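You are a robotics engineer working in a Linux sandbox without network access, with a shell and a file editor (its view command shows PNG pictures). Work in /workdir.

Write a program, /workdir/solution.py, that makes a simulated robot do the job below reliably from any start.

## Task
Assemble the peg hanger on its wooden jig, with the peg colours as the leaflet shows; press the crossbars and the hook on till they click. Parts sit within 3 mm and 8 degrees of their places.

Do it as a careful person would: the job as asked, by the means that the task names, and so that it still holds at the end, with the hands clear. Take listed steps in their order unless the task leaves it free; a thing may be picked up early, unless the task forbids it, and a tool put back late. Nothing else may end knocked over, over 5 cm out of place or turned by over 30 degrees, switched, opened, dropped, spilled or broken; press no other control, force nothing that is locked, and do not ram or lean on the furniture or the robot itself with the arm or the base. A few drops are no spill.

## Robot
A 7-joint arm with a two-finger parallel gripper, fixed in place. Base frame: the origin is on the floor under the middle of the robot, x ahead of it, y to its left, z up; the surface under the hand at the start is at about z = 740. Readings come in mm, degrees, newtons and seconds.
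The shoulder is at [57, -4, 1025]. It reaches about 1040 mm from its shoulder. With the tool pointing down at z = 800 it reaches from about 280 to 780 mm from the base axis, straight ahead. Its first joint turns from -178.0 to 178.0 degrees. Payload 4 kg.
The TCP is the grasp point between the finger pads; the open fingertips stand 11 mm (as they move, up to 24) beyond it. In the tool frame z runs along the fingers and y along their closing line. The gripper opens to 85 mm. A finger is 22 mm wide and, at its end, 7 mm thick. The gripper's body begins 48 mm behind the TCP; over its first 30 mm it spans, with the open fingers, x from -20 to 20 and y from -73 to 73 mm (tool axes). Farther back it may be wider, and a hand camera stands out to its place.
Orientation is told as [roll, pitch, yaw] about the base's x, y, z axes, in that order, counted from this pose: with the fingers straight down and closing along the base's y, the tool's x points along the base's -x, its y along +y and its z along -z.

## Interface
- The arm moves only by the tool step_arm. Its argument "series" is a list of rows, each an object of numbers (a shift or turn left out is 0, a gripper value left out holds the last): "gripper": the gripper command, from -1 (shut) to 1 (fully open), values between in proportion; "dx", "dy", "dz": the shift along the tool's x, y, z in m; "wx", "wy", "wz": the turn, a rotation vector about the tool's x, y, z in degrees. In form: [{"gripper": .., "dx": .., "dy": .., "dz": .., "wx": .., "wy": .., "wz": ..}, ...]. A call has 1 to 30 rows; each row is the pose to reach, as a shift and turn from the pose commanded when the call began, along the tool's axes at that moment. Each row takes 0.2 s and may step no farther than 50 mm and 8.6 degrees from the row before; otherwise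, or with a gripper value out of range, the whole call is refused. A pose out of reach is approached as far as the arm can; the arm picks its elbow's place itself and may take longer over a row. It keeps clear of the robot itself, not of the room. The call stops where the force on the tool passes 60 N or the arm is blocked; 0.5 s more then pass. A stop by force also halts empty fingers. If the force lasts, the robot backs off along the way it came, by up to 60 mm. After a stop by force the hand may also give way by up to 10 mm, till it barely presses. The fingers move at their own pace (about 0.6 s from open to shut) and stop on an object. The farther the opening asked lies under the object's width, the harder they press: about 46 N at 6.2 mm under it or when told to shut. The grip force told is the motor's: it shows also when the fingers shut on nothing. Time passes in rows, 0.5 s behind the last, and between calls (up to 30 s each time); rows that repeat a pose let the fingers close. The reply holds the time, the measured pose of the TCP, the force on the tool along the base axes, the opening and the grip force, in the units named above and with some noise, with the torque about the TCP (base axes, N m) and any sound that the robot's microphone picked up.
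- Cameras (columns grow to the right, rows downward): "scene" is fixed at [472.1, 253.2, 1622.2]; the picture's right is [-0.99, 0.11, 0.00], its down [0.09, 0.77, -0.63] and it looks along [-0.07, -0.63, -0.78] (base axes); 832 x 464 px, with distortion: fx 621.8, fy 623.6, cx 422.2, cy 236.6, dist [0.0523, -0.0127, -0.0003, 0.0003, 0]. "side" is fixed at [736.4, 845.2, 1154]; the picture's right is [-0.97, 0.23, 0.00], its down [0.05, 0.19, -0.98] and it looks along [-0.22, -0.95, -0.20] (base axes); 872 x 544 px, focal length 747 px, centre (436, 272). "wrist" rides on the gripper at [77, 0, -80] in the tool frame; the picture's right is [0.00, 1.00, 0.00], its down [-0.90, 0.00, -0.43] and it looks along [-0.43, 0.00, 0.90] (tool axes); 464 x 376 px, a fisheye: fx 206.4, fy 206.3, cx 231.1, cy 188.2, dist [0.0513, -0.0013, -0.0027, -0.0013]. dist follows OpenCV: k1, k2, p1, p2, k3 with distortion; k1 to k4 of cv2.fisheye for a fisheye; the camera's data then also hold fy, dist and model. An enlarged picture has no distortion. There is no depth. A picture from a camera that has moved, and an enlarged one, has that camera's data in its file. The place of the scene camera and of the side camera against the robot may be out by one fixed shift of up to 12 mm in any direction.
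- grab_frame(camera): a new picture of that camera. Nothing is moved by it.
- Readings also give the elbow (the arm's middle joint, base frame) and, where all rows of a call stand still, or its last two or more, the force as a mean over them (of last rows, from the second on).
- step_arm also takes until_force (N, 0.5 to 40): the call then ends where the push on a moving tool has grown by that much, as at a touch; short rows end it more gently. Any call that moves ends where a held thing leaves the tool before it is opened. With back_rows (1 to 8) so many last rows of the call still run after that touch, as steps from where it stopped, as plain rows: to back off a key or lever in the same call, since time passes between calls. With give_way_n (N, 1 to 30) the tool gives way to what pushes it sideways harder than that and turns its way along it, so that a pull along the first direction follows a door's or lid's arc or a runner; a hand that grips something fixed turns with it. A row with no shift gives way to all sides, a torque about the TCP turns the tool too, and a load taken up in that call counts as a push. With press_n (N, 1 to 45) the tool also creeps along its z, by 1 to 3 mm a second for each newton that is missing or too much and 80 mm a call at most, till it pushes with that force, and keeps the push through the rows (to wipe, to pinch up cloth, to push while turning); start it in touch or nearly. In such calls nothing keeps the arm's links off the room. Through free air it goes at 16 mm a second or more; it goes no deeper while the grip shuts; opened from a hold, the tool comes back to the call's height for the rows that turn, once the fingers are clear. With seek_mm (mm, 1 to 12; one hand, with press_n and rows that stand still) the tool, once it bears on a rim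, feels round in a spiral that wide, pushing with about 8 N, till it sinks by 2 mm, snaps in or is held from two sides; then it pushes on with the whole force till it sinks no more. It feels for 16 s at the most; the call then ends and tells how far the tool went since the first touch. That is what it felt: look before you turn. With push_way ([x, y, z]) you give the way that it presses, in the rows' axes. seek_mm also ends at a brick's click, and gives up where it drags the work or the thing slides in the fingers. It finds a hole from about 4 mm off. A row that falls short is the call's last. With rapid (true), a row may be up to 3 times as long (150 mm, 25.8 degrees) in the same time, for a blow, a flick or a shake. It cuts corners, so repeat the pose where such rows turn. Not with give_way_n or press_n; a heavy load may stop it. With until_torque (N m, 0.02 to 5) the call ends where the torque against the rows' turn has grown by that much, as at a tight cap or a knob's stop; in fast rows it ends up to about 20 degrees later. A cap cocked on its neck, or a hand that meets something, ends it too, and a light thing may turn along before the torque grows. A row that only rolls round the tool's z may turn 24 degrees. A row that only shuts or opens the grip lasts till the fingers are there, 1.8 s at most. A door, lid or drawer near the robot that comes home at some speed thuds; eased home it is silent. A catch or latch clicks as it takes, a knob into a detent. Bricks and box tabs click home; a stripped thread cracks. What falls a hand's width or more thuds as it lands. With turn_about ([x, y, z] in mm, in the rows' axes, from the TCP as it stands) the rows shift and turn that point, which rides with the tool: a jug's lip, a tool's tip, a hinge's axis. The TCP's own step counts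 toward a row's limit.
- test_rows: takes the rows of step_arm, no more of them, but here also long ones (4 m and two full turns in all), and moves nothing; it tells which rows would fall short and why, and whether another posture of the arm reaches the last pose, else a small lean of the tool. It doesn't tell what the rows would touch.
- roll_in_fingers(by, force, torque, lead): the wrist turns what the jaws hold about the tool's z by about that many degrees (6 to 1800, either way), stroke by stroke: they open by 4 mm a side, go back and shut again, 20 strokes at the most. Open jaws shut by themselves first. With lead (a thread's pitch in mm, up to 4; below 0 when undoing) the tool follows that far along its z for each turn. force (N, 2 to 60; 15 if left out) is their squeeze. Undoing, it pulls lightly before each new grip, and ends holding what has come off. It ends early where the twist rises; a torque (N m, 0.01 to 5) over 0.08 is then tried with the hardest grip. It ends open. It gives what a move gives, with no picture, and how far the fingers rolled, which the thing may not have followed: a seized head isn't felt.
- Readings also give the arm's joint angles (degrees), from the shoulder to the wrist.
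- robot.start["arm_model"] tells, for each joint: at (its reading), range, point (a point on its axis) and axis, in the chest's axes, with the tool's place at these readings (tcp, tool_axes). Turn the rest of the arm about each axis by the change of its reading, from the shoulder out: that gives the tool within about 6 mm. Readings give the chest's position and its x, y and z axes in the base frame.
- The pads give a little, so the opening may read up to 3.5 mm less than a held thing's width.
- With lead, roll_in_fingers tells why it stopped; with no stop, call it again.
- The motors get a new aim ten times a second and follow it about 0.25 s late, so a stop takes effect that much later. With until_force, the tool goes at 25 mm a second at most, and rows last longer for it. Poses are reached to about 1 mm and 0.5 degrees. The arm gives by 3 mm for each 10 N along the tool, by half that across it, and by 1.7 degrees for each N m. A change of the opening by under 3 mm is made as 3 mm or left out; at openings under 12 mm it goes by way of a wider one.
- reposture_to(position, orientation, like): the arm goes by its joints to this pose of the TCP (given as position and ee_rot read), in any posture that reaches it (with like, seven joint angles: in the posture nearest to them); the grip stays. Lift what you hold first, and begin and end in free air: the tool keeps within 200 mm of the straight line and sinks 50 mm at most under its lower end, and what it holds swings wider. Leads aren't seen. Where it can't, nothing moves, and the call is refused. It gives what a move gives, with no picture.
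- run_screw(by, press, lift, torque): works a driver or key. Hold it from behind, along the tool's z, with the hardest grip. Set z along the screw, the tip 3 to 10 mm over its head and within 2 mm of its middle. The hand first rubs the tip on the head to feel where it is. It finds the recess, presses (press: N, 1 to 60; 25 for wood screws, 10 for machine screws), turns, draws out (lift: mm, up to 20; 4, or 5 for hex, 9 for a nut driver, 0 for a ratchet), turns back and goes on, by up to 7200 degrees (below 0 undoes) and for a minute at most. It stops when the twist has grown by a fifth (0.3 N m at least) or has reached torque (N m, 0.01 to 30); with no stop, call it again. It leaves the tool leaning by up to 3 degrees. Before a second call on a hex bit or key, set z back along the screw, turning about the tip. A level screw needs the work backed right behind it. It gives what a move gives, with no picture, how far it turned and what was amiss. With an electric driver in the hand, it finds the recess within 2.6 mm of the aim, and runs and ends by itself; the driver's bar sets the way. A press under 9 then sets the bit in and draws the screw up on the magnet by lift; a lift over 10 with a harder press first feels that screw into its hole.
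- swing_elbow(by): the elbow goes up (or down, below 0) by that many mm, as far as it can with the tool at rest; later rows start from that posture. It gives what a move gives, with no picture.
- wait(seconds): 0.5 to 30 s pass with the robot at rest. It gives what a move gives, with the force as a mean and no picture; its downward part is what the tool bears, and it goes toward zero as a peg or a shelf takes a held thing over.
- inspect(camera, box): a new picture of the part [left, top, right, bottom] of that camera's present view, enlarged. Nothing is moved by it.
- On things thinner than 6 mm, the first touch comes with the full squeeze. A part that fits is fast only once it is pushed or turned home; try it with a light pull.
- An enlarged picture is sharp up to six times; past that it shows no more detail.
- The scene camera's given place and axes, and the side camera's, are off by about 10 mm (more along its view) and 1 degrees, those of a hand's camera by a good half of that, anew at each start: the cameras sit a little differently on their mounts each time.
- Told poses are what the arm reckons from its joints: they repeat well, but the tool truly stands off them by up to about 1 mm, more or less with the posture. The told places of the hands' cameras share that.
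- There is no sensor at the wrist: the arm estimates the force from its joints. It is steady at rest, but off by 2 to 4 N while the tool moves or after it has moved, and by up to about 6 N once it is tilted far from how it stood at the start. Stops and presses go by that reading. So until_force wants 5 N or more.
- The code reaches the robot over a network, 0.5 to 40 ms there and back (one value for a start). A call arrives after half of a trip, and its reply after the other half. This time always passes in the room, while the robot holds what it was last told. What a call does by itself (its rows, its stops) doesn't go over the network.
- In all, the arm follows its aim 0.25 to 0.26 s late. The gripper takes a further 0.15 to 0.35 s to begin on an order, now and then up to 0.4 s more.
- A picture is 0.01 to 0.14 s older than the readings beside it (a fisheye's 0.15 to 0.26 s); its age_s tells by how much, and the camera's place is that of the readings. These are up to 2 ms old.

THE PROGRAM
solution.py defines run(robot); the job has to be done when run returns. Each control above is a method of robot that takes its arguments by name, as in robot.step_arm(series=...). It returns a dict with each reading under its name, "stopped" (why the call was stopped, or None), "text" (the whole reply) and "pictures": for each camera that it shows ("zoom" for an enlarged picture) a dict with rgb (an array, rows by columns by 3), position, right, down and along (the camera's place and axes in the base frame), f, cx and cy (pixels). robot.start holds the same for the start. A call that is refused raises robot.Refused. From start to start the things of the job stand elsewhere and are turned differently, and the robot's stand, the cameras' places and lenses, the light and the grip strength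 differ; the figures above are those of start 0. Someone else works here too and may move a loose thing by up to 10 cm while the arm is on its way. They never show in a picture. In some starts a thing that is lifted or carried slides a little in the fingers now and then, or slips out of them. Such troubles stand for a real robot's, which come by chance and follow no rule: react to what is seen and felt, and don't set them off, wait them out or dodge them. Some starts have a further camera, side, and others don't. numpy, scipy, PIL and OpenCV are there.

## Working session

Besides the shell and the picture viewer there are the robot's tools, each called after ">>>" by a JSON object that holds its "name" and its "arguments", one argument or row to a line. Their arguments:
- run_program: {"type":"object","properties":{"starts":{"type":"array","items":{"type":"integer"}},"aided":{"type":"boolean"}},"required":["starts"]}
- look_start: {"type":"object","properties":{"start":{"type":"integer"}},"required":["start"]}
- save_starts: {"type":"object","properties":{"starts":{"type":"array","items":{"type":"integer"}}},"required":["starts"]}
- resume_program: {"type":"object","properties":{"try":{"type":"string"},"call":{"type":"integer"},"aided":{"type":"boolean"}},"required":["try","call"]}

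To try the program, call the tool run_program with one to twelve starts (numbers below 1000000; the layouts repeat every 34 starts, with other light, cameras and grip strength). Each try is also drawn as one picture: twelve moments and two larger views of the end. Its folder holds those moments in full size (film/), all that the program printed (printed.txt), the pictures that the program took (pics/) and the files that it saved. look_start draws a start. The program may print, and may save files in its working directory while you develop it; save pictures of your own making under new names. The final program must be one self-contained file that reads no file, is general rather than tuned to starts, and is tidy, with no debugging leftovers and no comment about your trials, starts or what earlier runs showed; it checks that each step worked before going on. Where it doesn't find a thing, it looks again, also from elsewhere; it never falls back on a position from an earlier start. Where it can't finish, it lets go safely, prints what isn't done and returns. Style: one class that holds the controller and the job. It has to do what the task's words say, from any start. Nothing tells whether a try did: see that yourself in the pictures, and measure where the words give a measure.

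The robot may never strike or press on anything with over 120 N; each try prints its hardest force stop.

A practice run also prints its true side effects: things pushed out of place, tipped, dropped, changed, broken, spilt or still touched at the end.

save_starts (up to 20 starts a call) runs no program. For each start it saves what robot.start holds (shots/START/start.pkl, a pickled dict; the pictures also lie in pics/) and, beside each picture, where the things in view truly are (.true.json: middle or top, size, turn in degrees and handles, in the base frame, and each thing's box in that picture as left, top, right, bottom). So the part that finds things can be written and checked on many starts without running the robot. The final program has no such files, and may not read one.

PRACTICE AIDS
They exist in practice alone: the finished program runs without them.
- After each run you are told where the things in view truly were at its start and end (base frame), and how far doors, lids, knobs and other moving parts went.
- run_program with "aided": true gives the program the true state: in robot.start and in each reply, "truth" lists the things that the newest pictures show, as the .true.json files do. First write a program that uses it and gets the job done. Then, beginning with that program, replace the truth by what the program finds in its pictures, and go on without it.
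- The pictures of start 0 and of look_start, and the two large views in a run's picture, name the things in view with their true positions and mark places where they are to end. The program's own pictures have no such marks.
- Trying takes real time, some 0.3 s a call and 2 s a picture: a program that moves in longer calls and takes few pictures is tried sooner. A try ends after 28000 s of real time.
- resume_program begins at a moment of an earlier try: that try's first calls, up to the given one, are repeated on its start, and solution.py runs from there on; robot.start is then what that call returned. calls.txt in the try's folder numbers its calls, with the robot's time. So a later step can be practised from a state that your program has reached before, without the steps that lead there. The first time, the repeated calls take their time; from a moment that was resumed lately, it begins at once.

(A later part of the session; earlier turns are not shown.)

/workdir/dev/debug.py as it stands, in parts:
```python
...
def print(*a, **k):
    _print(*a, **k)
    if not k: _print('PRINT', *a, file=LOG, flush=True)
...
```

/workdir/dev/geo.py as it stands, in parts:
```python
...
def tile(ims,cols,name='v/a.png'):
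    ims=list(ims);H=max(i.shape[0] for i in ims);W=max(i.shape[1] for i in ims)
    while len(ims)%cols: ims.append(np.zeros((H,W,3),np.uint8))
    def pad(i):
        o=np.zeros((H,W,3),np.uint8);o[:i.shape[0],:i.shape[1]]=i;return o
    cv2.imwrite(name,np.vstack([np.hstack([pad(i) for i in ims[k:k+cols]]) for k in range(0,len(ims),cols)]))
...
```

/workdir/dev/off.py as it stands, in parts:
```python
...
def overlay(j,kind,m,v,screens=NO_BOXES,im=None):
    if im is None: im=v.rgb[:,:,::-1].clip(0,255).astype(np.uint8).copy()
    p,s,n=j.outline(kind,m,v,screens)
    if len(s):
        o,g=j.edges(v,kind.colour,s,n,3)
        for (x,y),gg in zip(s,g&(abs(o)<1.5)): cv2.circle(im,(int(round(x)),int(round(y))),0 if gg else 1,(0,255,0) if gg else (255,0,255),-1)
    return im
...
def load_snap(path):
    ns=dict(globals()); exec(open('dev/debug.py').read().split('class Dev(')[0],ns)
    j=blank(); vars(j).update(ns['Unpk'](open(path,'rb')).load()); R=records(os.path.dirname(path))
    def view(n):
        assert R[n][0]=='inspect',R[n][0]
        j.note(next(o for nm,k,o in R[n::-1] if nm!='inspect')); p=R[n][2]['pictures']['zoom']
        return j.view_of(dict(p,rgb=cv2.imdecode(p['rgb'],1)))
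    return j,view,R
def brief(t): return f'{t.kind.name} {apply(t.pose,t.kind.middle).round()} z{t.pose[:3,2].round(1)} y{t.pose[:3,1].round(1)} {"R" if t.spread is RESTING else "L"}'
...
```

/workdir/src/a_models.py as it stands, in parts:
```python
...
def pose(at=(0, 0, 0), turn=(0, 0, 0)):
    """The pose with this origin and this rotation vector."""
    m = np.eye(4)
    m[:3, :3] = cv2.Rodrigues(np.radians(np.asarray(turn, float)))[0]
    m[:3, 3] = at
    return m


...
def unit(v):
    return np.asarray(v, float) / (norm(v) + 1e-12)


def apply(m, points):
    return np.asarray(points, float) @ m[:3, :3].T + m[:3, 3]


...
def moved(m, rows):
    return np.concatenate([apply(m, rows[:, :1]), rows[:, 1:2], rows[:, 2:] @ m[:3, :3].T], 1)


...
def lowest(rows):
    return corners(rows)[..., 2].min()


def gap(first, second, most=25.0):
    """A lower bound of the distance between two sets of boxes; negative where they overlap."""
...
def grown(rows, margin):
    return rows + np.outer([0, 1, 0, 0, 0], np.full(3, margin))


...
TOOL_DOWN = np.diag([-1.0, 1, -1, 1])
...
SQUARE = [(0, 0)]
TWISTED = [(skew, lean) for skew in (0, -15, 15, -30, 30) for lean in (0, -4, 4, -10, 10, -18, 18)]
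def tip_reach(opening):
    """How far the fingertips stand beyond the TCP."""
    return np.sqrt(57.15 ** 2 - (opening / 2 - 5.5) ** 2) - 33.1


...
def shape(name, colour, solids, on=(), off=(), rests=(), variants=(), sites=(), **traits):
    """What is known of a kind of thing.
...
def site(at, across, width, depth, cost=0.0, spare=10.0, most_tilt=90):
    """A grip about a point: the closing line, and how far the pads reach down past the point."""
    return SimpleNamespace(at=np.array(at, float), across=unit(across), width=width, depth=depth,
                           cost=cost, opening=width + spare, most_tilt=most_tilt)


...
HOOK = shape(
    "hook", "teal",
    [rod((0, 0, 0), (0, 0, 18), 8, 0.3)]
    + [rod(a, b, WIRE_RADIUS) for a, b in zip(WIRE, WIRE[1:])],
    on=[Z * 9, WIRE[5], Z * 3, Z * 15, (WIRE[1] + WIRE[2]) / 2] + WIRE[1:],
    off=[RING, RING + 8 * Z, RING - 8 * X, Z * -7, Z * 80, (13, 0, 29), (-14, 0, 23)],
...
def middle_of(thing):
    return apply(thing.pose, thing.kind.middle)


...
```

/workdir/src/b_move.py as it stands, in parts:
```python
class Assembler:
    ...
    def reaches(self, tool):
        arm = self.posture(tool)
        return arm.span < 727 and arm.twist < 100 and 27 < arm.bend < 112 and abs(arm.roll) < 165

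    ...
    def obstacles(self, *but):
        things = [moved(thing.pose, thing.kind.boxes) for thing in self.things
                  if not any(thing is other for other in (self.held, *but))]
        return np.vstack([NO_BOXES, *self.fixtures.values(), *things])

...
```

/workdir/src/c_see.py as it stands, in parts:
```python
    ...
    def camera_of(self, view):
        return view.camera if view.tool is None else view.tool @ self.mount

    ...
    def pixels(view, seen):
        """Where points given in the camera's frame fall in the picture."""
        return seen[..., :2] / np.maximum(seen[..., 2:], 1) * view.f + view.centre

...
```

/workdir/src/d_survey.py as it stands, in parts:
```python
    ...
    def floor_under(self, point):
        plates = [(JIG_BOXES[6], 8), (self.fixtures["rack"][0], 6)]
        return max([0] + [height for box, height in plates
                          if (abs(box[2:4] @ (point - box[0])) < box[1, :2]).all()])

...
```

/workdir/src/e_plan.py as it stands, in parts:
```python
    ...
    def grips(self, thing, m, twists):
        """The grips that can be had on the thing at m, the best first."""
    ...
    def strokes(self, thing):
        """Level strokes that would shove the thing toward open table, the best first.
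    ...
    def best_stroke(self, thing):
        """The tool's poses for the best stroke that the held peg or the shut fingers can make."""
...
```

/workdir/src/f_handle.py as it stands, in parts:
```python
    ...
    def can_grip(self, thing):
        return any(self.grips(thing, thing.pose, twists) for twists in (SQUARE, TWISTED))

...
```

```bash
cd /workdir && sed -n 255,495p src/a_models.py; cat > /tmp/v420.py <<'E'
exec(open('dev/off.py').read())
j,view,R=load_snap('runs/059_start420/snap388.pkl')
hook=[t for t in j.things if t.kind is HOOK][0]
ims=[]
for n in (391,420):
    v=view(n); ims.append(overlay(j,HOOK,hook.pose,v))
for n in range(404,419):
    if R[n][0]=='inspect':
        v=view(n); c=j.pixels(v,apply(inv(j.camera_of(v)),middle_of(hook)))
        if (c>30).all() and (c<np.array(v.rgb.shape[1::-1])-30).all():
            im=overlay(j,HOOK,hook.pose,v); x,y=c.astype(int); ims.append(cv2.resize(im[max(0,y-130):y+130,max(0,x-130):x+130],None,fx=2,fy=2))
cv2.imwrite('v/a.png',tile(ims[:6],3))
E
python /tmp/v420.py
```

```text
                           rests=[pose(turn=turn) for turn in rests or [(0, 0, 0)]],
                           variants=[np.eye(4), *variants], likes=[np.eye(4), pose(turn=Z * 180)],
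                           rims=np.zeros((0, 2, 3)), top_edges_only=False, clicks=False,
                           small=False, drop=0.0, push=0.0, riders=())
    vars(kind).update(traits)
    return kind


def site(at, across, width, depth, cost=0.0, spare=10.0, most_tilt=90):
    """A grip about a point: the closing line, and how far the pads reach down past the point."""
    return SimpleNamespace(at=np.array(at, float), across=unit(across), width=width, depth=depth,
                           cost=cost, opening=width + spare, most_tilt=most_tilt)


def gripping(kind, m, grip):
    """The tool pose for a grip on a thing at m.

    A grip is a site taken from above, on a long part square to its length, and either way round.
    The hand may be tilted about the closing line and, in a tight place, be askew or lean sideways.
    """
    site, tilt = grip.site, np.radians(max(abs(grip.tilt), 0.01))
    sign = -1 if grip.tilt < 0 else 1
    down = -Z if kind.small else m[2, 0] * m[:3, 0] - Z
    tool = frame(apply(m, site.at), m[:3, :3] @ site.across * grip.side, down)
    rise = max(0, (site.opening / 2 + 7.5) * np.sin(np.radians(abs(grip.lean))) - 0.5)
    tool = tool @ pose(-Z * rise, Z * grip.skew) @ pose(turn=X * grip.lean)
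    chord = min(site.depth / (np.sin(tilt) * np.cos(tilt)), PAD_WIDTH / np.cos(tilt))
    corner = (-sign * (chord / 2 - site.depth * np.tan(tilt)), 0, site.depth)
    return (tool @ pose(corner, Y * grip.tilt)
            @ pose((sign * PAD_WIDTH / 2, 0, -tip_reach(site.width))))


def held_by(tool, m, site):
    """The pose in the tool's frame that a thing at m takes when the pads shut on the site."""
    m = inv(tool) @ m
    at, across = apply(m, site.at), m[:3, :3] @ site.across
    across *= np.sign(across[1])
    return pose(-Y * at[1]) @ spun(at, unit(np.cross(across, Y)) * slant(across, Y)) @ m


def rested(kind, m, floor):
    """The pose nearest to m in which the thing lies on a floor of that height."""
    ups = [m[:3, :3] @ turn[:3, :3] @ rest[2, :3] for rest in kind.rests for turn in kind.likes]
    up = min(ups, key=slant)
    m = spun(apply(m, kind.middle), unit(np.cross(up, Z)) * slant(up)) @ m
    return raised(m, floor - apply(m, kind.points)[:, 2].min())


def spun(about, turn):
    return pose(about, turn) @ pose(-np.array(about, float))


def grid(xs, ys, zs):
    return list(itertools.product(xs, ys, zs))


BAR_PLACES = (75, 0, -75)
PEG_PLACES = (-68, -33, 33, 68)
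CRADLE_FLOOR, SPINE_HEIGHT, BAR_HEIGHT, PEG_SHANK = 70.0, 10.0, 8.0, 57.0
BAR_REACH, POST = 85.0, 50.0
PAST_UPRIGHT = spun(X * -BAR_REACH, Y * -66) @ spun(Z * BAR_HEIGHT / 2, Y * 180)

JIG = shape(
    "jig", "wood",
    [block(125.8, 60, (8, 8.1))]
    + [block((x - 7.9, x + 7.9), (y - 4.9, y + 4.9), (8, 80), 0.5)
       for x in BAR_PLACES for y in (-50.5, 50.5)]
    + [block((side * 98.6, side * 119.2), 12.4, (8, 77.8)) for side in (-1, 1)],
    on=grid(range(-115, 116, 46), (-52, 0, 52), [8]),
    off=grid(range(-115, 116, 46), (-72, 72), [8]) + grid((-140, 140), (-45, 0, 45), [8]))
JIG_BOXES = np.vstack([JIG.boxes[1:7], boxes(
    [block(126, 60, (0, 8)), block(11.5, 83, (0, 4.5))]
    + [block((side * 98.5, side * 119.3), 12.5, (8, CRADLE_FLOOR)) for side in (-1, 1)]
    + [block((side * 98.5, side * 119.3), (edge * 8.3, edge * 12.5), (CRADLE_FLOOR, 78))
       for side in (-1, 1) for edge in (-1, 1)])])

TABLE, HANGER = boxes([block(900, 900, (-50, 0))]), boxes([block(125, 90, (0, 100))])

SOCKETS = grid((-60, -20, 20, 60), (-40, 0, 40), [6])
RACK = shape(
    "rack", "pegs", [block((x - 8, x + 8), (y - 6, y + 6), (63, 72), 0.6) for x, y, _ in SOCKETS],
    on=[(x, y, 70) for x, y, _ in SOCKETS], off=grid((-40, 0, 40), (-20, 20), [70]))
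RACK_BOXES = boxes([block(80, (-100, 60), (0, 6))]
                   + [block((x - 9, x + 9), (y - 8, y + 8), (6, 31)) for x, y, _ in SOCKETS])

LEAFLET = shape(
    "leaflet", "white", [block(210, (-0.1, 0), (0, 305))],
    on=grid(np.linspace(-205, 205, 15), [0], [4.6]),
    off=grid(range(-200, 201, 50), [7], [0.6]) + grid((-216, -221, 216, 221), [0], [4.6]),
    rests=[(30, 0, 0)], middle=np.zeros(3))
PANEL_MIDDLE, PANEL_SCALE = np.array([-101, 0, 45]), 0.41

SPINE = shape(
    "spine", "teal",
    [block(115, 8, (0, SPINE_HEIGHT), 0.3), rod((0, 0, 17), (0, 0, 29), 2, 0.6)]
    + [block((x - 3, x + 3), 5, (9, 17.5), 0.6) for x in BAR_PLACES],
    on=grid(np.linspace(-110, 110, 12), [0], [8]),
    off=grid(range(-100, 101, 50), (-16, 16), [8]) + grid((-123, 123), (-3, 0, 3), [8]),
    rests=[(0, 0, 0), (90, 0, 0), (-90, 0, 0)],
    top_edges_only=True, entry=8.0,
    variants=[spun((0, 0, 7), X * roll) for roll in (90, -90)],
    sites=[site((x, 0, 5), Y, 16, 3, abs(x) / 8) for x in (0, -25, 25, -45, 45, -75, 75)]
    + [site((x, 0, 5), Z, SPINE_HEIGHT, 3, abs(x) / 8) for x in (-25, 25, -50, 50, -100, 100)])

CROSSBAR = shape(
    "crossbar", "white", [block(85, 9.5, (0, BAR_HEIGHT))],
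    on=grid((-80, 80, -56, 56, -46, 46, -21, 21, -12, 12), [0], [7]),
    off=grid(range(-70, 71, 35), (-16, 16), [7]) + grid((-92, 92, *PEG_PLACES), [0], [7]),
    rims=np.array([[(x + side * (half - inset), y, BAR_HEIGHT) for inset in (0, 1)]
                   for x, half in [(0, 6), *zip(PEG_PLACES, [4.6] * 4)]
                   for side in (-1, 1) for y in np.linspace(-3, 3, 6)]),
    rests=[(0, 0, 0), (90, 0, 0)], variants=[spun(Z * 4, X * roll) for roll in (30, -30, 90)],
    top_edges_only=True, entry=19.0, clicks=True, push=28.0, straddle=18.0, shoulder=BAR_HEIGHT,
    sites=[site((x, 0, 4), Y, 19, 2, abs(x) / 2) for x in (0, -20, 20, -50, 50, -74, 74, -82, 82)]
    + [site((x, 0, 4), Z, BAR_HEIGHT, 2, abs(x) / 2) for x in (0, -50, 50, -80, 80)])


def peg_shape(colour):
    shank = block(5.2, 4, (0, PEG_SHANK + 1))
    shank.points = np.array(grid((-5.2, 5.2), (-4, 4), (6, PEG_SHANK + 1))
                            + grid((-3.1, 3.1), (-4, 4), [0]))
    return shape(
        colour + " peg", colour, [block(8, 6, (PEG_SHANK, 66), 0.7), shank],
        on=grid([0], [0], (62, 30, 54, 46, 20, 10, 38)),
        off=grid((-14, 14), [0], [62]) + grid([0], (-13, 13), [62]) + [Z * 73, Z * -6],
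        rests=[(0, 0, 0), (-88, 0, 0), (0, 87, 0)], small=True,
        entry=PEG_SHANK, drop=20.0, straddle=0.0, shoulder=66.0,
        variants=[spun((0, 0, 33), Z * turn) for turn in (90, 45, -45)]
        + [spun((0, 0, 33), 180 * unit(axis)) for axis in (X, X + Y)],
        sites=[site(Z * 61.5, Y, 12, 14.5, 0, 9, 20), site(Z * 61.5, X, 16, 14.5, 10, 9, 20),
               site(Z * 61.5, Y, 12, 6.5, 22, 9), site(Z * 61.5, X, 16, 4.5, 24, 9),
               site(Z * 61.5, Y, 12, 2.5, 35, 9, 20), site(Z * 33, Z, 66, 3, 60, 10, 10)]
        + [site(Z * z, across, width, 3, 40, 12, 32) for z in (12, 26, 40)
           for across, width in ((Y, 8), (X, 10.4))])


RING, RING_RADIUS, WIRE_RADIUS = Z * 51.5, 18.0, 3.0


def ring_ray(degrees):
    return X * np.sin(np.radians(degrees)) + Z * np.cos(np.radians(degrees))


WIRE = [Z * 17, Z * 27] + [RING + RING_RADIUS * ring_ray(a) for a in np.linspace(-115, 110, 8)]
HOOK = shape(
    "hook", "teal",
    [rod((0, 0, 0), (0, 0, 18), 8, 0.3)]
    + [rod(a, b, WIRE_RADIUS) for a, b in zip(WIRE, WIRE[1:])],
    on=[Z * 9, WIRE[5], Z * 3, Z * 15, (WIRE[1] + WIRE[2]) / 2] + WIRE[1:],
    off=[RING, RING + 8 * Z, RING - 8 * X, Z * -7, Z * 80, (13, 0, 29), (-14, 0, 23)],
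    rests=[(0, 0, 0), (95, 0, 0), (-95, 0, 0)], likes=[np.eye(4)], entry=11.0, clicks=True,
    small=True, push=48.0,
    sites=[site(Z * 10, X, 16, 6), site(Z * 17, X, 16, 7, 2), site(Z * 24, Y, 6, 4.5, 0, 16)]
    + [site((0, y, 10), X, 16, 3, 25 + 12 * abs(y), 8, 10) for y in (0, -1.5, 1.5)]
    + [site(RING + 15.6 * ring_ray(a), ring_ray(a), 11, depth, 50 - 4 * depth, 8, 32)
       for a in range(-75, 76, 15) for depth in (2.6, 3.4, 4.2)]
    + [site(RING + aside * ring_ray(a - 90), ring_ray(a), 41, 4, 70, 11, 4)
       for a in (65, 80, 95, 110) for aside in (-9, -5, 0, 5, 9)])
PEGS = {colour: peg_shape(colour) for colour in ("red", "yellow", "blue")}
PARTS = {kind.name: (kind, count) for kind, count
         in [(CROSSBAR, 3), (SPINE, 1), (HOOK, 1)] + [(peg, 4) for peg in PEGS.values()]}


def hanger_shape(spine, riders):
    """The spine with the parts that ride on it; pegs slide up when it is set on the table."""
    kind = SimpleNamespace(**vars(SPINE))
    kind.riders, kind.likes, kind.variants = riders, [np.eye(4)], [np.eye(4)]
    kind.rests, kind.sites = SPINE.rests[:1], [site((x, 0, 5), Y, 16, 3) for x in (-37.5, 37.5)]
    kind.on = np.array(grid((-108, 108, -95, 95, -52, 52, -38, 38, -24, 24), [0], [8]), float)
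    kind.off = np.array(grid((-100, -38, 38, 100), (-16, 16), [8]) + grid((-123, 123), [0], [8]))
    for rider in riders:
        m = inv(spine.pose) @ rider.pose
        if rider.kind.drop:
            kind.boxes = np.vstack([kind.boxes, boxes([block(12, 10, (0, 66 - m[2, 3]))], m)])
        else:
            kind.boxes = np.vstack([kind.boxes, moved(m, rider.kind.boxes)])
            kind.points = np.vstack([kind.points, apply(m, rider.kind.points)])
    return kind


# How far a pose may be off, in shifts and turns, for a thing that lies flat and for any other.
RESTING, LOOSE, ROUGH = (4, 4, 0.05, 0.1, 0.1, 5), (3, 3, 2, 5, 5, 5), (10, 10, 8, 0.01, 0.01, 3)
SEATED, IN_JIG = (0.5, 0.5, 3, 1, 1, 3), (1.5, 1.5, 0.05, 0.1, 0.1, 0.6)
IN_FINGERS, SLID = (0.7, 0.5, 2, 0.5, 0.8, 0.7), (4, 0.5, 4, 2, 8, 2)
GAUGED, STANDING = (0.7, 0.5, 0.03, 0.3, 0.3, 0.7), (1, 1, 0.05, 1, 1, 3)


def new_thing(kind, m, spread):
    return SimpleNamespace(kind=kind, pose=m, spread=spread, seated=False)


def new_step(kind, seat, on):
    return SimpleNamespace(kind=kind, seat=seat, on=on, thing=None, tries=0)


def cheapest_first(options):
    return sorted(options, key=lambda option: option.cost)


def middle_of(thing):
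    return apply(thing.pose, thing.kind.middle)


def room_to_hanger(thing):
    return gap(moved(thing.pose, thing.kind.boxes), HANGER)


def white_balance(rgb):
    """The gains that take out colour cast and dimness, if the brightest thing in view is white."""
    pixels = rgb.reshape(-1, 3)
    pixels = pixels[pixels.max(1) < 250]
    level = pixels.min(1)
    white = np.median(pixels[level >= np.percentile(level, 92)], axis=0)
    tint, gain = white.mean() / white, 195 / white.mean()
    return np.float32(np.clip(tint, 0.8, 1.25) * np.clip(gain, 0.9, 2))


def colour_map(rgb, colour):
    """How much each pixel looks like that colour, from 0 to 1."""
    if colour == "pegs":
        return np.max([colour_map(rgb, name) for name in PEGS], axis=0)
    r, g, b = cv2.split(cv2.GaussianBlur(rgb, (0, 0), 0.7))
    top = np.maximum(np.maximum(r, g), b) + 12
    if colour in ("white", "grey"):
        low = np.minimum(np.minimum(r, g), b)
        level = low / max(np.percentile(low, 99), 150)
        return np.clip((level - 0.35) / (0.45 if colour == "white" else 0.15), 0, 1)
    if colour == "wood":
        return np.clip((g - b - abs(r + b - 2 * g) / 2 - 8) / 20, 0, 1)
    lead, low, high = {
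        "teal": (np.minimum(g, b) - r - abs(g - b), 0.12, 0.36),
        "red": (r - np.maximum(g, b) - 1.5 * abs(g - b), 0.08, 0.26),
        "yellow": (g - b - 1.3 * abs(r - g), 0.04, 0.18),
        "blue": (b - np.maximum(r, g), 0.08, 0.26),
        "brown": (r - b, 0.10, 0.22)}[colour]
    return np.clip((lead / top - low) / (high - low), 0, 1)


class Trouble(Exception):
    """A step did not go as planned."""
Traceback (most recent call last):
  File "/tmp/v420.py", line 12, in <module>
    cv2.imwrite('v/a.png',tile(ims[:6],3))
    ~~~~~~~~~~~^^^^^^^^^^^^^^^^^^^^^^^^^^^
cv2.error: OpenCV(4.12.0) /io/opencv/modules/imgcodecs/src/loadsave.cpp:1146: error: (-215:Assertion failed) !_img.empty() in function 'imwrite'
```

View /workdir/v/a.png

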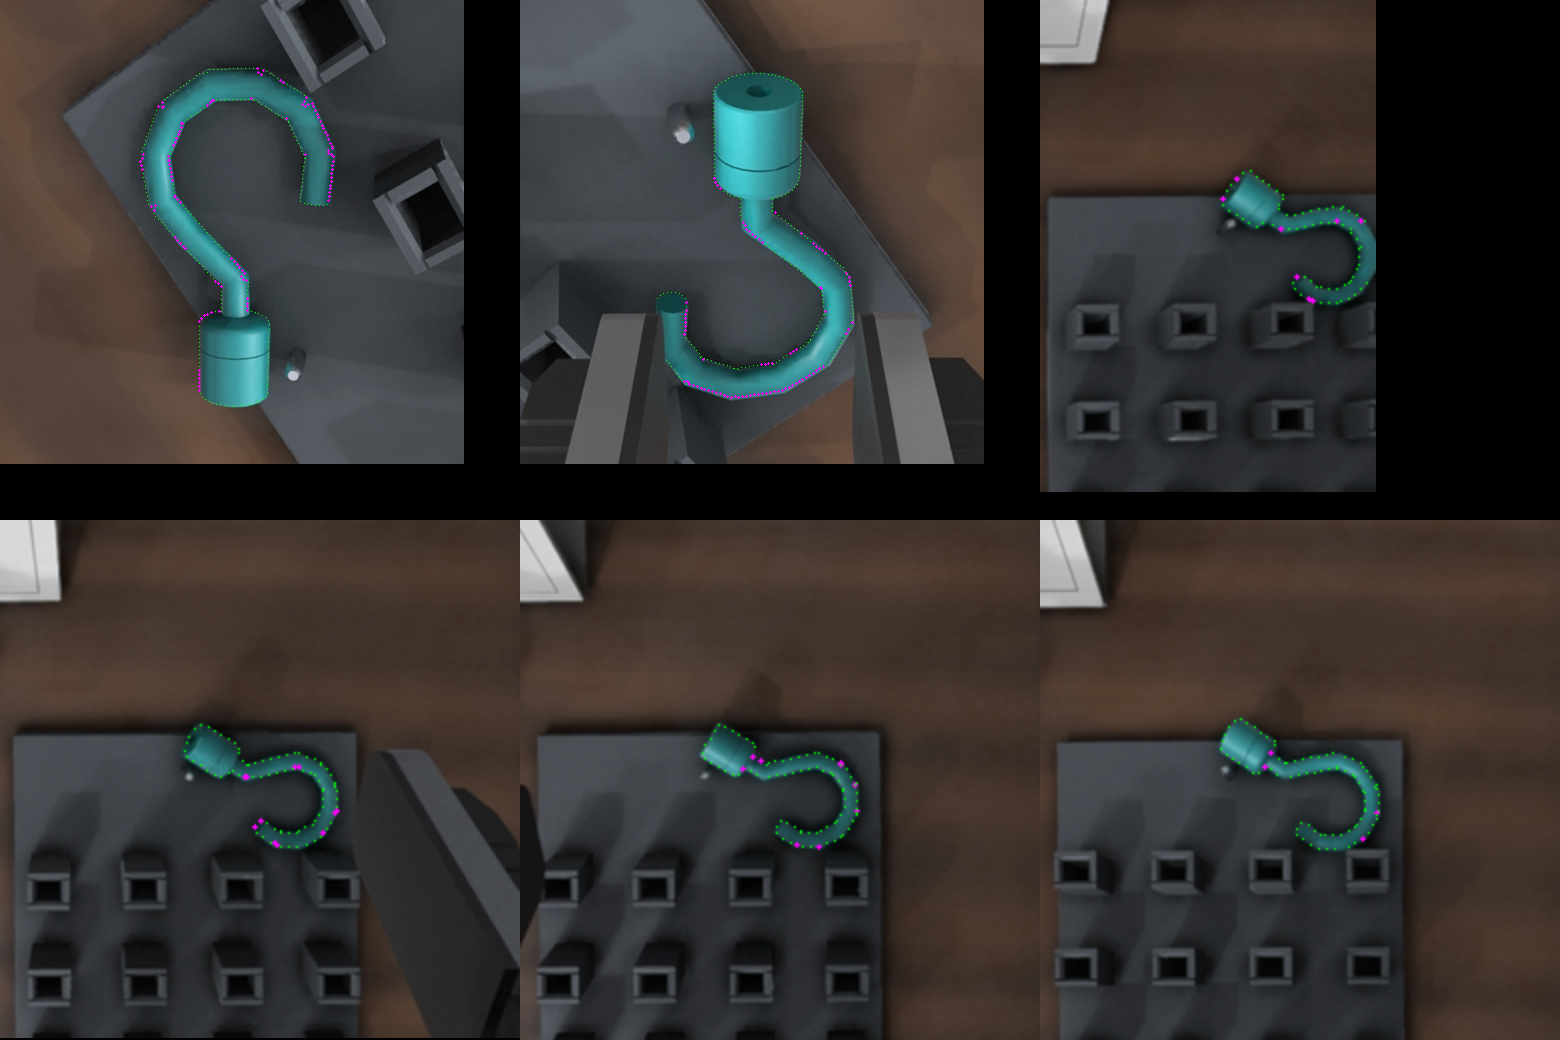

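```bash
cd /workdir && cat > /tmp/v420.py <<'E'
exec(open('dev/off.py').read())
j,view,R=load_snap('runs/059_start420/snap388.pkl')
rays=[]
def ray(v,px):
    c=j.camera_of(v); d=c[:3,:3]@unit([*((np.array(px)-v.centre)/v.f),1]); return c[:3,3],d
rays=[ray(view(391),(293,375)),ray(view(420),(683-520,137))]
A=sum(np.eye(3)-np.outer(d,d) for _,d in rays); b=sum((np.eye(3)-np.outer(d,d))@o for o,d in rays)
p=np.linalg.solve(A,b); print(p,apply(inv(j.rack),p),[norm(np.cross(p-o,d)) for o,d in rays], view(391).f/norm(p-rays[0][0]))
j,view,R=load_snap('runs/059_start420/snap448.pkl')
hook=[t for t in j.things if t.kind is HOOK][0]
print(j.can_grip(hook),len(j.failed_grips),j.floor_under(middle_of(hook)),middle_of(hook))
S=j.strokes(hook); print(len(S)); print(S[:5])
t=time.time(); print(j.best_stroke(hook),time.time()-t)
for tw in (SQUARE,TWISTED):
    print([(round(g.cost),g.site.at.round(),g.site.width,g.tilt,g.skew,g.lean) for g in j.grips(hook,hook.pose,tw)][:10])
E
python /tmp/v420.py; sed -n 1,255p src/a_models.py
```

```text
[-245.2 -34.6 17.6] [-0.4 -83.9 17.7] [np.float64(0.19503843035232757), np.float64(0.1950384303522964)] 4.386653661647118
False 2 6 [-277.2 -30.5 12.4]
1120
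[array([[-272.7, -23.9, 9],
       [-295.7, -109.6, 9],
       [-309.6, -105, 9]]), array([[-263.8, -17.3, 9],
       [-311.6, -100.1, 9],
       [-321.6, -101.8, 9]]), array([[-288.9, -21.9, 9],
       [-376.9, 1.7, 9],
       [-359.7, -5.5, 9]]), array([[-283.2, -29, 9],
       [-283.2, -107.8, 9],
       [-273.5, -109, 9]]), array([[-228.8, -55.5, 9],
       [-323.5, -30.1, 9],
       [-360.1, -0.3, 9]])]
None 7.479617118835449
[]
[]
"""Assembles the peg hanger on its wooden jig.

The hand camera is calibrated on the jig, and every part is measured by fitting its outline to
the pictures: where it lies, how it sits in the fingers and where it has ended up.
Lengths are in mm, angles in degrees, poses are 4 x 4 matrices.
"""
import itertools
import re
from types import SimpleNamespace

import cv2
import numpy as np
from numpy.linalg import inv, norm
from scipy.ndimage import distance_transform_edt, gaussian_filter1d
from scipy.spatial.transform import Rotation

X, Y, Z = np.eye(3)


# ---------------------------------------------------------------------------------- geometry

def pose(at=(0, 0, 0), turn=(0, 0, 0)):
    """The pose with this origin and this rotation vector."""
    m = np.eye(4)
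    m[:3, :3] = cv2.Rodrigues(np.radians(np.asarray(turn, float)))[0]
    m[:3, 3] = at
    return m


def frame(at, y, z):
    """The pose with this origin and z axis, and with its y axis as near to y as can be."""
    z = unit(z)
    x = unit(np.cross(y, z))
    m = pose(at)
    m[:3, :3] = np.column_stack([x, np.cross(z, x), z])
    return m


def unit(v):
    return np.asarray(v, float) / (norm(v) + 1e-12)


def apply(m, points):
    return np.asarray(points, float) @ m[:3, :3].T + m[:3, 3]


def turn_of(m):
    return Rotation.from_matrix(m[:3, :3]).as_rotvec(degrees=True)


def nudged(m, step, pivot):
    """m shifted by step[:3] and turned by step[3:6] about the pivot."""
    return pose(pivot + step[:3], step[3:6]) @ pose(-pivot) @ m


def raised(m, height):
    return pose(Z * height) @ m


def backed(tool, distance):
    return tool @ pose(-Z * distance)


def upright(tool):
    return spun(tool[:3, 3], unit(np.cross(tool[:3, 2], -Z)) * slant(tool[:3, 2], -Z)) @ tool


def distance(a, b):
    return norm(a[:3, 3] - b[:3, 3])


def angle(a, b, about):
    return np.degrees(np.arctan2(np.cross(a, b) @ about, a @ b))


def slant(direction, reference=Z):
    return np.degrees(np.arccos(np.clip(direction @ reference, -1, 1)))


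CORNERS = np.array(list(itertools.product((-1, 1), repeat=3)), float)


def block(x, y, z, bevel=0.0):
    """A box between these limits; a single number stands for plus and minus that much."""
    limits = np.array([(-v, v) if np.isscalar(v) else sorted(v) for v in (x, y, z)], float)
    half, place = np.diff(limits)[:, 0] / 2, pose(limits.mean(1))
    points = np.vstack([CORNERS * (half - bevel * (1 - axis)) for axis in (X, Y, Z)])
    return SimpleNamespace(place=place, half=half, points=apply(place, np.unique(points, axis=0)))


def rod(start, end, radius, bevel=0.0):
    """A cylinder between two points of the xz plane."""
    start, end = np.array(start, float), np.array(end, float)
    place, reach = frame((start + end) / 2, Y, end - start), norm(end - start) / 2
    rings = {(radius, reach - bevel), (radius - bevel, reach)}
    points = [(r * np.cos(a), r * np.sin(a), side * h) for r, h in rings for side in (-1, 1)
              for a in np.radians(np.arange(0, 360, 15))]
    return SimpleNamespace(place=place, half=np.array([radius, radius, reach]),
                           points=apply(place, points))


def boxes(solids, m=np.eye(4), grow=0.0):
    """The solids' bounding boxes at pose m, a row each: middle, half sizes and the three axes."""
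    rows = []
    for solid in solids:
        place = m @ solid.place
        rows.append(np.vstack([place[:3, 3], solid.half + grow, place[:3, :3].T]))
    return np.array(rows).reshape(-1, 5, 3)


NO_BOXES = boxes([])


def moved(m, rows):
    return np.concatenate([apply(m, rows[:, :1]), rows[:, 1:2], rows[:, 2:] @ m[:3, :3].T], 1)


def corners(rows):
    return rows[:, :1] + (CORNERS * rows[:, 1:2]) @ rows[:, 2:]


def lowest(rows):
    return corners(rows)[..., 2].min()


def gap(first, second, most=25.0):
    """A lower bound of the distance between two sets of boxes; negative where they overlap."""
    spans = [np.einsum("ni,nij->nj", rows[:, 1], abs(rows[:, 2:])) for rows in (first, second)]
    apart = abs(first[:, None, 0] - second[None, :, 0]) - spans[0][:, None] - spans[1][None]
    i, j = np.nonzero(apart.max(2) < most)
    if not len(i):
        return most
    a, b = first[i], second[j]
    crossed = np.cross(a[:, 2:, None], b[:, None, 2:]).reshape(-1, 9, 3)
    axes = np.concatenate([a[:, 2:], b[:, 2:], crossed], 1)
    length = norm(axes, axis=2)
    room = abs(np.einsum("nkj,nj->nk", axes, a[:, 0] - b[:, 0]))
    for rows in (a, b):
        room -= np.einsum("nki,ni->nk", abs(axes @ rows[:, 2:].transpose(0, 2, 1)), rows[:, 1])
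    room = np.where(length > 1e-3, room / np.maximum(length, 1e-3), -np.inf)
    return min(most, room.max(1).min())


def free_share(eye, points, rows):
    """For each point, the share of the way from the eye to it that lies before the first box."""
    shares = np.ones(len(points))
    for middle, half, axes in zip(rows[:, 0], rows[:, 1], rows[:, 2:]):
        start, way = (axes @ (eye - middle))[:, None], axes @ (points - eye).T + 1e-9
        a, b = (-half[:, None] - start) / way, (half[:, None] - start) / way
        enter, leave = np.minimum(a, b).max(0), np.maximum(a, b).min(0)
        shares = np.where((enter < leave) & (enter > 0), np.minimum(shares, enter), shares)
    return shares


def grown(rows, margin):
    return rows + np.outer([0, 1, 0, 0, 0], np.full(3, margin))


def space(low, high, step=(2.5, 2.5, 4)):
    """A block of space, cut into cells."""
    return SimpleNamespace(origin=pose(low), step=np.array(step, float),
                           size=[int(n) + 1 for n in np.subtract(high, low) / step])


def plan_view(rows, area):
    """A map of the area, 1 where the boxes cover it and 0 elsewhere."""
    covered = np.zeros(area.size[1::-1], np.uint8)
    for box in corners(rows):
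        cells = np.rint(apply(inv(area.origin), box)[:, :2] / area.step[:2]).astype(np.int32)
        cv2.fillConvexPoly(covered, cv2.convexHull(cells), 1)
    return covered


def shoved(points, walls, starts, ends, radius):
    """Foresees how a flat thing slides among walls when a round tip is led along each stroke.

    Places are cells of the map of the walls, written as complex numbers, and the thing is a set
    of points. Gives its shift and its turn for each stroke, both zero where it would jam.
    """
    middle, inertia = points.mean(), points.var()
    down, right = distance_transform_edt(walls, return_indices=True)[1] - np.indices(walls.shape)
    shifts, turns, jammed = 0 * starts, 0 * starts.real, False
    for share in np.repeat(np.linspace(0, 1, 50), 3):
        arms = np.exp(1j * turns)[:, None] * (points - middle)
        spots = middle + shifts[:, None] + arms
        away = spots - (starts + share * (ends - starts))[:, None] + 1e-6
        pushes = looked_up(right + 1j * down, spots) + away * np.maximum(radius / abs(away) - 1, 0)
        hardest = np.arange(len(starts)), abs(pushes).argmax(1)
        push = pushes[hardest] + 1e-9
        moment = (arms[hardest].conj() * push).imag
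        give = 1 / (1 + (moment / abs(push)) ** 2 / inertia)
        shifts, turns = shifts + give * push, turns + give * moment / inertia
        jammed |= abs(push) > 2.3
    return shifts * ~jammed, np.degrees(turns) * ~jammed


def looked_up(image, places):
    cells = np.rint([places.imag, places.real]).astype(int)
    return image[tuple(np.clip(cells, 0, len(image) - 1))]


# ---------------------------------------------------------------------------------- the robot

TOOL_DOWN = np.diag([-1.0, 1, -1, 1])
MOUNT = frame((77, 0, -80), (-0.9029, 0, -0.4299), (-0.4299, 0, 0.9029))
HOME = pose((0, 190, 330), Z * 90) @ TOOL_DOWN
LOOKOUT = pose((400, 0, 330), Z * 180) @ TOOL_DOWN @ pose(turn=Y * 25)
UPPER_ARM, FOREARM, HAND_LENGTH = 421.0, 314.5, 309.5
PAD_WIDTH = 22.0
TABLE_HEIGHT = 740.0
HOVER, REACH_IN, RELEASE = 70.0, 110.0, 8.0
TRIES, SETBACKS, STROKES = 10, 30, 3000
TILTS = (0, 4, -4, 10, -10, 20, -20, 32, -32, 42, -42, 48, -48, 54, -54, 60, -60)
LEANS = (0, -8, 8, -16, 16, -26, 26, -40, 40, -58, 58, -74, 74)
SQUARE = [(0, 0)]
TWISTED = [(skew, lean) for skew in (0, -15, 15, -30, 30) for lean in (0, -4, 4, -10, 10, -18, 18)]


def tip_reach(opening):
    """How far the fingertips stand beyond the TCP."""
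    return np.sqrt(57.15 ** 2 - (opening / 2 - 5.5) ** 2) - 33.1


def finger_boxes(opening):
    tip, face = tip_reach(opening), opening / 2
    solids = [block(20, max(68, min(face + 46, 73)), (-82, -48))]
    for side in (-1, 1):
        for width, inner, outer, near, far in ((11, 0, 7.5, 0, 38), (8, 7.5, 14.5, 6, 40),
                                               (19.5, 0.5, 31, 38, 58), (19.5, 0.5, 46, 52, 72)):
            limits = side * (face + inner), side * min(face + outer, 73)
            solids.append(block(width, limits, (tip - far, tip - near)))
    return boxes(solids)


HAND_BOXES = boxes([block(22, 46, (-105, -80)), block(41, 41, (-250, -102)),
                    block(58, 58, (-360, -250)), block((-58, -30), 18, (-124, -80)),
                    block((50, 107), 21, (-124, -79)), block((39, 90), 48, (-169, -139))])


# ---------------------------------------------------------------------------------- the things

def shape(name, colour, solids, on=(), off=(), rests=(), variants=(), sites=(), **traits):
    """What is known of a kind of thing.

    on and off are points that do and don't show its colour, rests the ways that it comes to lie,
    variants the poses that look alike from afar, and sites the places where it can be gripped.
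    rims are points on the edges of its holes, each paired with a point inside the hole.
    entry and drop are the heights over its seat at which it enters and is let go. Fingertips
    that are straddle apart can press on it at the height of its shoulder.
    """
    points = np.vstack([solid.points for solid in solids])
    kind = SimpleNamespace(name=name, colour=colour, solids=solids, points=points,
                           boxes=boxes(solids), middle=(points.min(0) + points.max(0)) / 2,
                           on=np.array(on, float), off=np.array(off, float), sites=sites,
                           rests=[pose(turn=turn) for turn in rests or [(0, 0, 0)]],
```

```bash
cd /workdir && cat > /tmp/v420.py <<'E'
exec(open('dev/off.py').read())
from collections import Counter
j,view,R=load_snap('runs/059_start420/snap448.pkl')
self=j; thing=[t for t in j.things if t.kind is HOOK][0]
print([brief(t) for t in j.things if not t.seated], j.held, j.opening)
tip = Z * tip_reach(0)
body = grown(self.body(0), 1.5)
fixed, everything = self.obstacles(thing), self.obstacles()
turns = [pose(turn=Z * yaw) @ TOOL_DOWN @ pose(turn=lean * axis) @ pose(-tip)
         for lean in (0, 12, -12, 24, -24, 36, -36, 46, -46)
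         for axis in (X, Y)[:1 + (0 < abs(lean) < 30)] for yaw in (90, 0, 180)]
turns = [m for m in turns if lowest(moved(m, body)) > -8]
C=Counter(); S=j.strokes(thing)
for first,last,place in S[:400]:
    for turn in turns[:3]:
        start, end = pose(first) @ turn, pose(last) @ turn
        C[(gap(moved(end,body),fixed,1)>0,gap(moved(start,body),fixed,1)>0,gap(moved(start,body),moved(thing.pose,thing.kind.boxes),1)>0,j.reaches(start))]+=1
print(C,len(turns))
first,last,place=S[4]; start=pose(first)@turns[0]
for i,b in enumerate(fixed):
    g=gap(moved(start,body),b[None],3)
    if g<3: print(i,g,b[:2],[round(gap(moved(start,body[k:k+1]),b[None],3),1) for k in range(len(body))])
E
python /tmp/v420.py; cat src/b_move.py
```

```text
['hook [-277 -30 12] z[-0.8 0.5 -0.1] y[0.1 -0 -1] R'] None 85.3
Counter({(True, True, np.False_, np.False_): 476, (True, np.False_, np.False_, np.False_): 189, (True, np.False_, True, np.False_): 140, (np.False_, True, np.False_, np.False_): 116, (True, np.False_, True, np.True_): 92, (True, True, True, np.False_): 55, (True, np.False_, np.False_, np.True_): 52, (np.False_, np.False_, np.False_, np.False_): 40, (np.False_, True, True, np.False_): 14, (np.False_, np.False_, np.False_, np.True_): 10, (np.False_, np.False_, True, np.True_): 8, (np.False_, np.False_, True, np.False_): 8}) 33
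19 1.5628106776113948 [[-244.9 29.2 3]
 [80 80 3]] [3, 3, 3, 3, 3, 3, 3, np.float64(1.6), 3, 3, 3, np.float64(1.6), 3, 3, 3]


class Assembler:
    """The controller of the arm, and the job that it does.

    Poses are kept in the jig's frame: its origin is on the table under the middle of the jig,
    x runs to the left along the spine and y toward the robot.
    """

    def __init__(self, robot):
        self.robot, self.mount, self.balance = robot, MOUNT, np.ones(3, np.float32)
        self.origin = pose(Z * TABLE_HEIGHT)
        joints = robot.start["arm_model"]["point"]
        self.shoulder = np.add(robot.start["chest position"], (*joints[0][:2], joints[1][2]))
        self.fixtures, self.things, self.steps, self.failed_grips = {}, [], [], []
        self.table = self.leaflet = self.rack = self.hanger = self.held = self.grip = None
        self.clicked, self.held_width, self.idle_push = False, 0.0, 0.0
        self.random = np.random.default_rng(0)
        self.note(robot.start)
        self.aim = self.tool

    # ------------------------------------------------------------------------------ moving

    def note(self, reply):
        """Takes over the readings of a reply."""
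        tool = pose(reply["position"])
        tool[:3, :3] = Rotation.from_euler("xyz", reply["ee_rot"], degrees=True).as_matrix()
        self.tool = inv(self.origin) @ tool @ TOOL_DOWN
        self.joints, self.opening = reply["joint angles"], reply["opening"]
        self.push = reply["wrist_force"][2]
        for sound in re.findall("snap|click|pop", str(reply.get("heard"))):
            self.clicked = sound != "pop"
        return reply["stopped"]

    def drive(self, poses, opening=None, **options):
        """Leads the tool through the poses; tells why it was stopped, if it was.

        Rows count from the pose last commanded, which is kept track of as the aim.
        """
        for first in range(0, len(poses), 24):
            rows = []
            for m in poses[first:first + 24]:
                local = inv(self.aim) @ m
                values = [*local[:3, 3] / 1000, *turn_of(local)]
                rows.append(dict(zip(("dx", "dy", "dz", "wx", "wy", "wz"), map(float, values))))
                if opening is not None:
                    rows[-1]["gripper"] = float(np.clip(opening / 42.5 - 1, -1, 1))
            stopped, self.aim = self.note(self.robot.step_arm(series=rows, **options)), m
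            if stopped or distance(self.tool, m) > 45:
                self.aim = self.tool
                return stopped or "out of reach"
        return None

    def move(self, poses, opening=None):
        """Moves through free air and learns from where the arm comes to rest.

        A large error is a lasting offset of the aim, a small one mostly the joints' friction.
        """
        stopped = self.drive(poses + poses[-1:] * 2, opening)
        if stopped:
            raise Trouble(f"the arm was stopped on its way ({stopped})")
        error = np.append(self.tool[:3, 3] - self.aim[:3, 3], turn_of(self.tool @ inv(self.aim)))
        gains = np.clip(abs(error) / (1.6, 1.6, 1.6, 1, 1, 1), 0.35, 1)
        self.aim, self.idle_push = nudged(self.aim, gains * error, self.aim[:3, 3]), self.push

    def posture(self, tool):
        """The arm at a tool pose, elbow up: its bearing and span, and the wrist's three joints."""
        tool = self.origin @ tool
        line = tool[:3, 3] - tool[:3, 2] * HAND_LENGTH - self.shoulder
        span = norm(line)
        along = (UPPER_ARM ** 2 - FOREARM ** 2 + span ** 2) / (2 * span)
        up = unit(Z * span ** 2 - line * line[2]) * np.sqrt(max(UPPER_ARM ** 2 - along ** 2, 0))
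        forearm = unit(line * (1 - along / span) - up)
        wrist_axis, elbow_axis = unit(np.cross(forearm, tool[:3, 2])), unit(np.cross(Z, line))
        x, y = forearm @ tool[:3, :2]
        return SimpleNamespace(bearing=np.degrees(np.arctan2(line[1], line[0])), span=span,
                               twist=slant(wrist_axis, elbow_axis),
                               bend=slant(forearm, tool[:3, 2]), roll=np.degrees(np.arctan2(y, x)))

    def reaches(self, tool):
        arm = self.posture(tool)
        return arm.span < 727 and arm.twist < 100 and 27 < arm.bend < 112 and abs(arm.roll) < 165

    def drawn_in(self, tool):
        """The tool pose, shifted toward the robot as far as the arm needs."""
        inward = unit((apply(inv(self.origin), self.shoulder) - tool[:3, 3]) * (1, 1, 0))
        while self.posture(tool).span > 720 and norm((self.origin @ tool)[:2, 3]) > 350:
            tool = pose(inward * 10) @ tool
        return tool

    def line(self, start, end, stride=42.0):
        """Poses from start to end, turning the way round that the last joint allows."""
        leans = [unit(np.cross(-Z, m[:3, 2])) * slant(m[:3, 2], -Z) for m in (start, end)]
        yaws = [angle(Y, (pose(turn=-lean) @ m)[:3, 1], Z) for lean, m in zip(leans, (start, end))]
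        arms = [self.posture(m) for m in (start, end)]
        turn = yaws[1] - yaws[0]
        allowed = arms[1].roll + arms[1].bearing - arms[0].roll - arms[0].bearing
        if norm(turn_of(inv(start) @ end)) < 10:
            allowed = 0
        turn += 360 * round((allowed - turn) / 360)
        count = max(distance(start, end) / stride,
                    (abs(turn) + norm(leans[1] - leans[0])) / min(7.0, stride / 3))
        return [pose(start[:3, 3] * (1 - t) + end[:3, 3] * t, leans[0] * (1 - t) + leans[1] * t)
                @ pose(turn=Z * (yaws[0] + turn * t)) @ TOOL_DOWN
                for t in np.linspace(0, 1, int(count) + 2)[1:]]

    def obstacles(self, *but):
        things = [moved(thing.pose, thing.kind.boxes) for thing in self.things
                  if not any(thing is other for other in (self.held, *but))]
        return np.vstack([NO_BOXES, *self.fixtures.values(), *things])

    def body(self, opening):
        """The hand with what it holds, as boxes in the tool's frame."""
        held = moved(self.grip, self.held.kind.boxes) if self.held else NO_BOXES
        return np.vstack([HAND_BOXES, finger_boxes(opening), held])

    def travel(self, target, opening=None):
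        """Takes the hand up, over everything and down to a pose in free air."""
        body, obstacles = self.body(max(self.opening, opening or 0)), self.obstacles()
        headroom = 15 + max([95] + [apply(thing.pose, thing.kind.points)[:, 2].max()
                                    for thing in self.things if thing is not self.held])

        def aloft(tool, shift=(0, 0, 0)):
            rise = max(0, headroom - lowest(moved(tool, body)))
            return self.drawn_in(pose(shift) @ raised(tool, rise))

        def path(stops, stride):
            return [m for a, b in zip([self.aim] + stops, stops) if not np.allclose(a, b)
                    for m in self.line(a, b, stride)]

        def room(poses):
            return min([12] + [gap(moved(m, body), obstacles) for m in poses])

        def merit(stops):
            poses = path(stops, 18)
            return min(enough, room(poses)) - 4 * any(self.posture(m).bend < 25 for m in poses)

        if distance(self.aim, target) < 3 and norm(turn_of(inv(self.aim) @ target)) < 3:
            return self.move([target], opening)
        if gap(moved(target, self.body(opening or self.opening)), obstacles) < -2:
            raise Trouble("no room for the hand")
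        if self.awkward() and distance(self.aim, HOME) > 10:
            self.move(path([aloft(self.aim), pose(HOME[:3, 3] - self.aim[:3, 3]) @ self.aim], 42))
            self.straighten(HOME)
        up, over = aloft(self.aim), aloft(target)
        routes = [[up, over, target]] + [
            [up, aloft(upright(up), shift), aloft(upright(over), shift), over, target]
            for shift in ((0, 0, 0), (0, 0, 40), (0, 70, 20), (0, 150, 50), (80, 150, 50))]
        enough = room([self.aim, target]) - 1
        route = max(routes, key=merit)
        if room(path(route, 18)) < min(enough, 1):
            raise Trouble("no free way for the hand")
        self.move(path(route, 42) + [target], opening)
        if distance(self.tool, target) > 2:
            self.settle(target)

    def settle(self, target, tolerance=2.0):
        """Moves straight to a pose nearby, and again if the error is beyond the tolerance."""
        for _ in range(3):
            self.move(self.line(self.aim, target, 20))
            if distance(self.tool, target) + norm(turn_of(inv(self.tool) @ target)) < tolerance:
                return
        if distance(self.tool, target) > max(2.5, tolerance):
            raise Trouble("the arm does not reach its aim")

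    def feel(self, *legs):
        """Moves slowly along legs, each a pose and a stride; tells whether something was met."""
        poses = [self.aim]
        for target, stride in legs:
            poses += self.line(poses[-1], target, stride)
        stopped = self.drive(poses[1:] + [target] * 2, until_force=8)
        return bool(stopped) or distance(self.tool, target) > 2.2

    def set_fingers(self, opening):
        self.drive([self.aim] * 3, opening)

    def awkward(self):
        """Whether the elbow has swung far aside or the wrist has flipped over."""
        return (abs(self.joints[2]) > 60 or min(self.joints[1], self.joints[5]) < 0
                or abs(self.joints[6] - self.posture(self.tool).roll) > 70)

    def straighten(self, target):
        """Goes to a pose in free air by the joints, into the plain posture."""
        arm, goal = self.posture(target), self.origin @ target @ TOOL_DOWN
        self.note(self.robot.reposture_to(
            position=goal[:3, 3].tolist(),
            orientation=Rotation.from_matrix(goal[:3, :3]).as_euler("xyz", degrees=True).tolist(),
            like=[float(v) for v in (arm.bearing, 25, 0, 70, 0, arm.bend, arm.roll)]))
        self.aim = self.tool
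```

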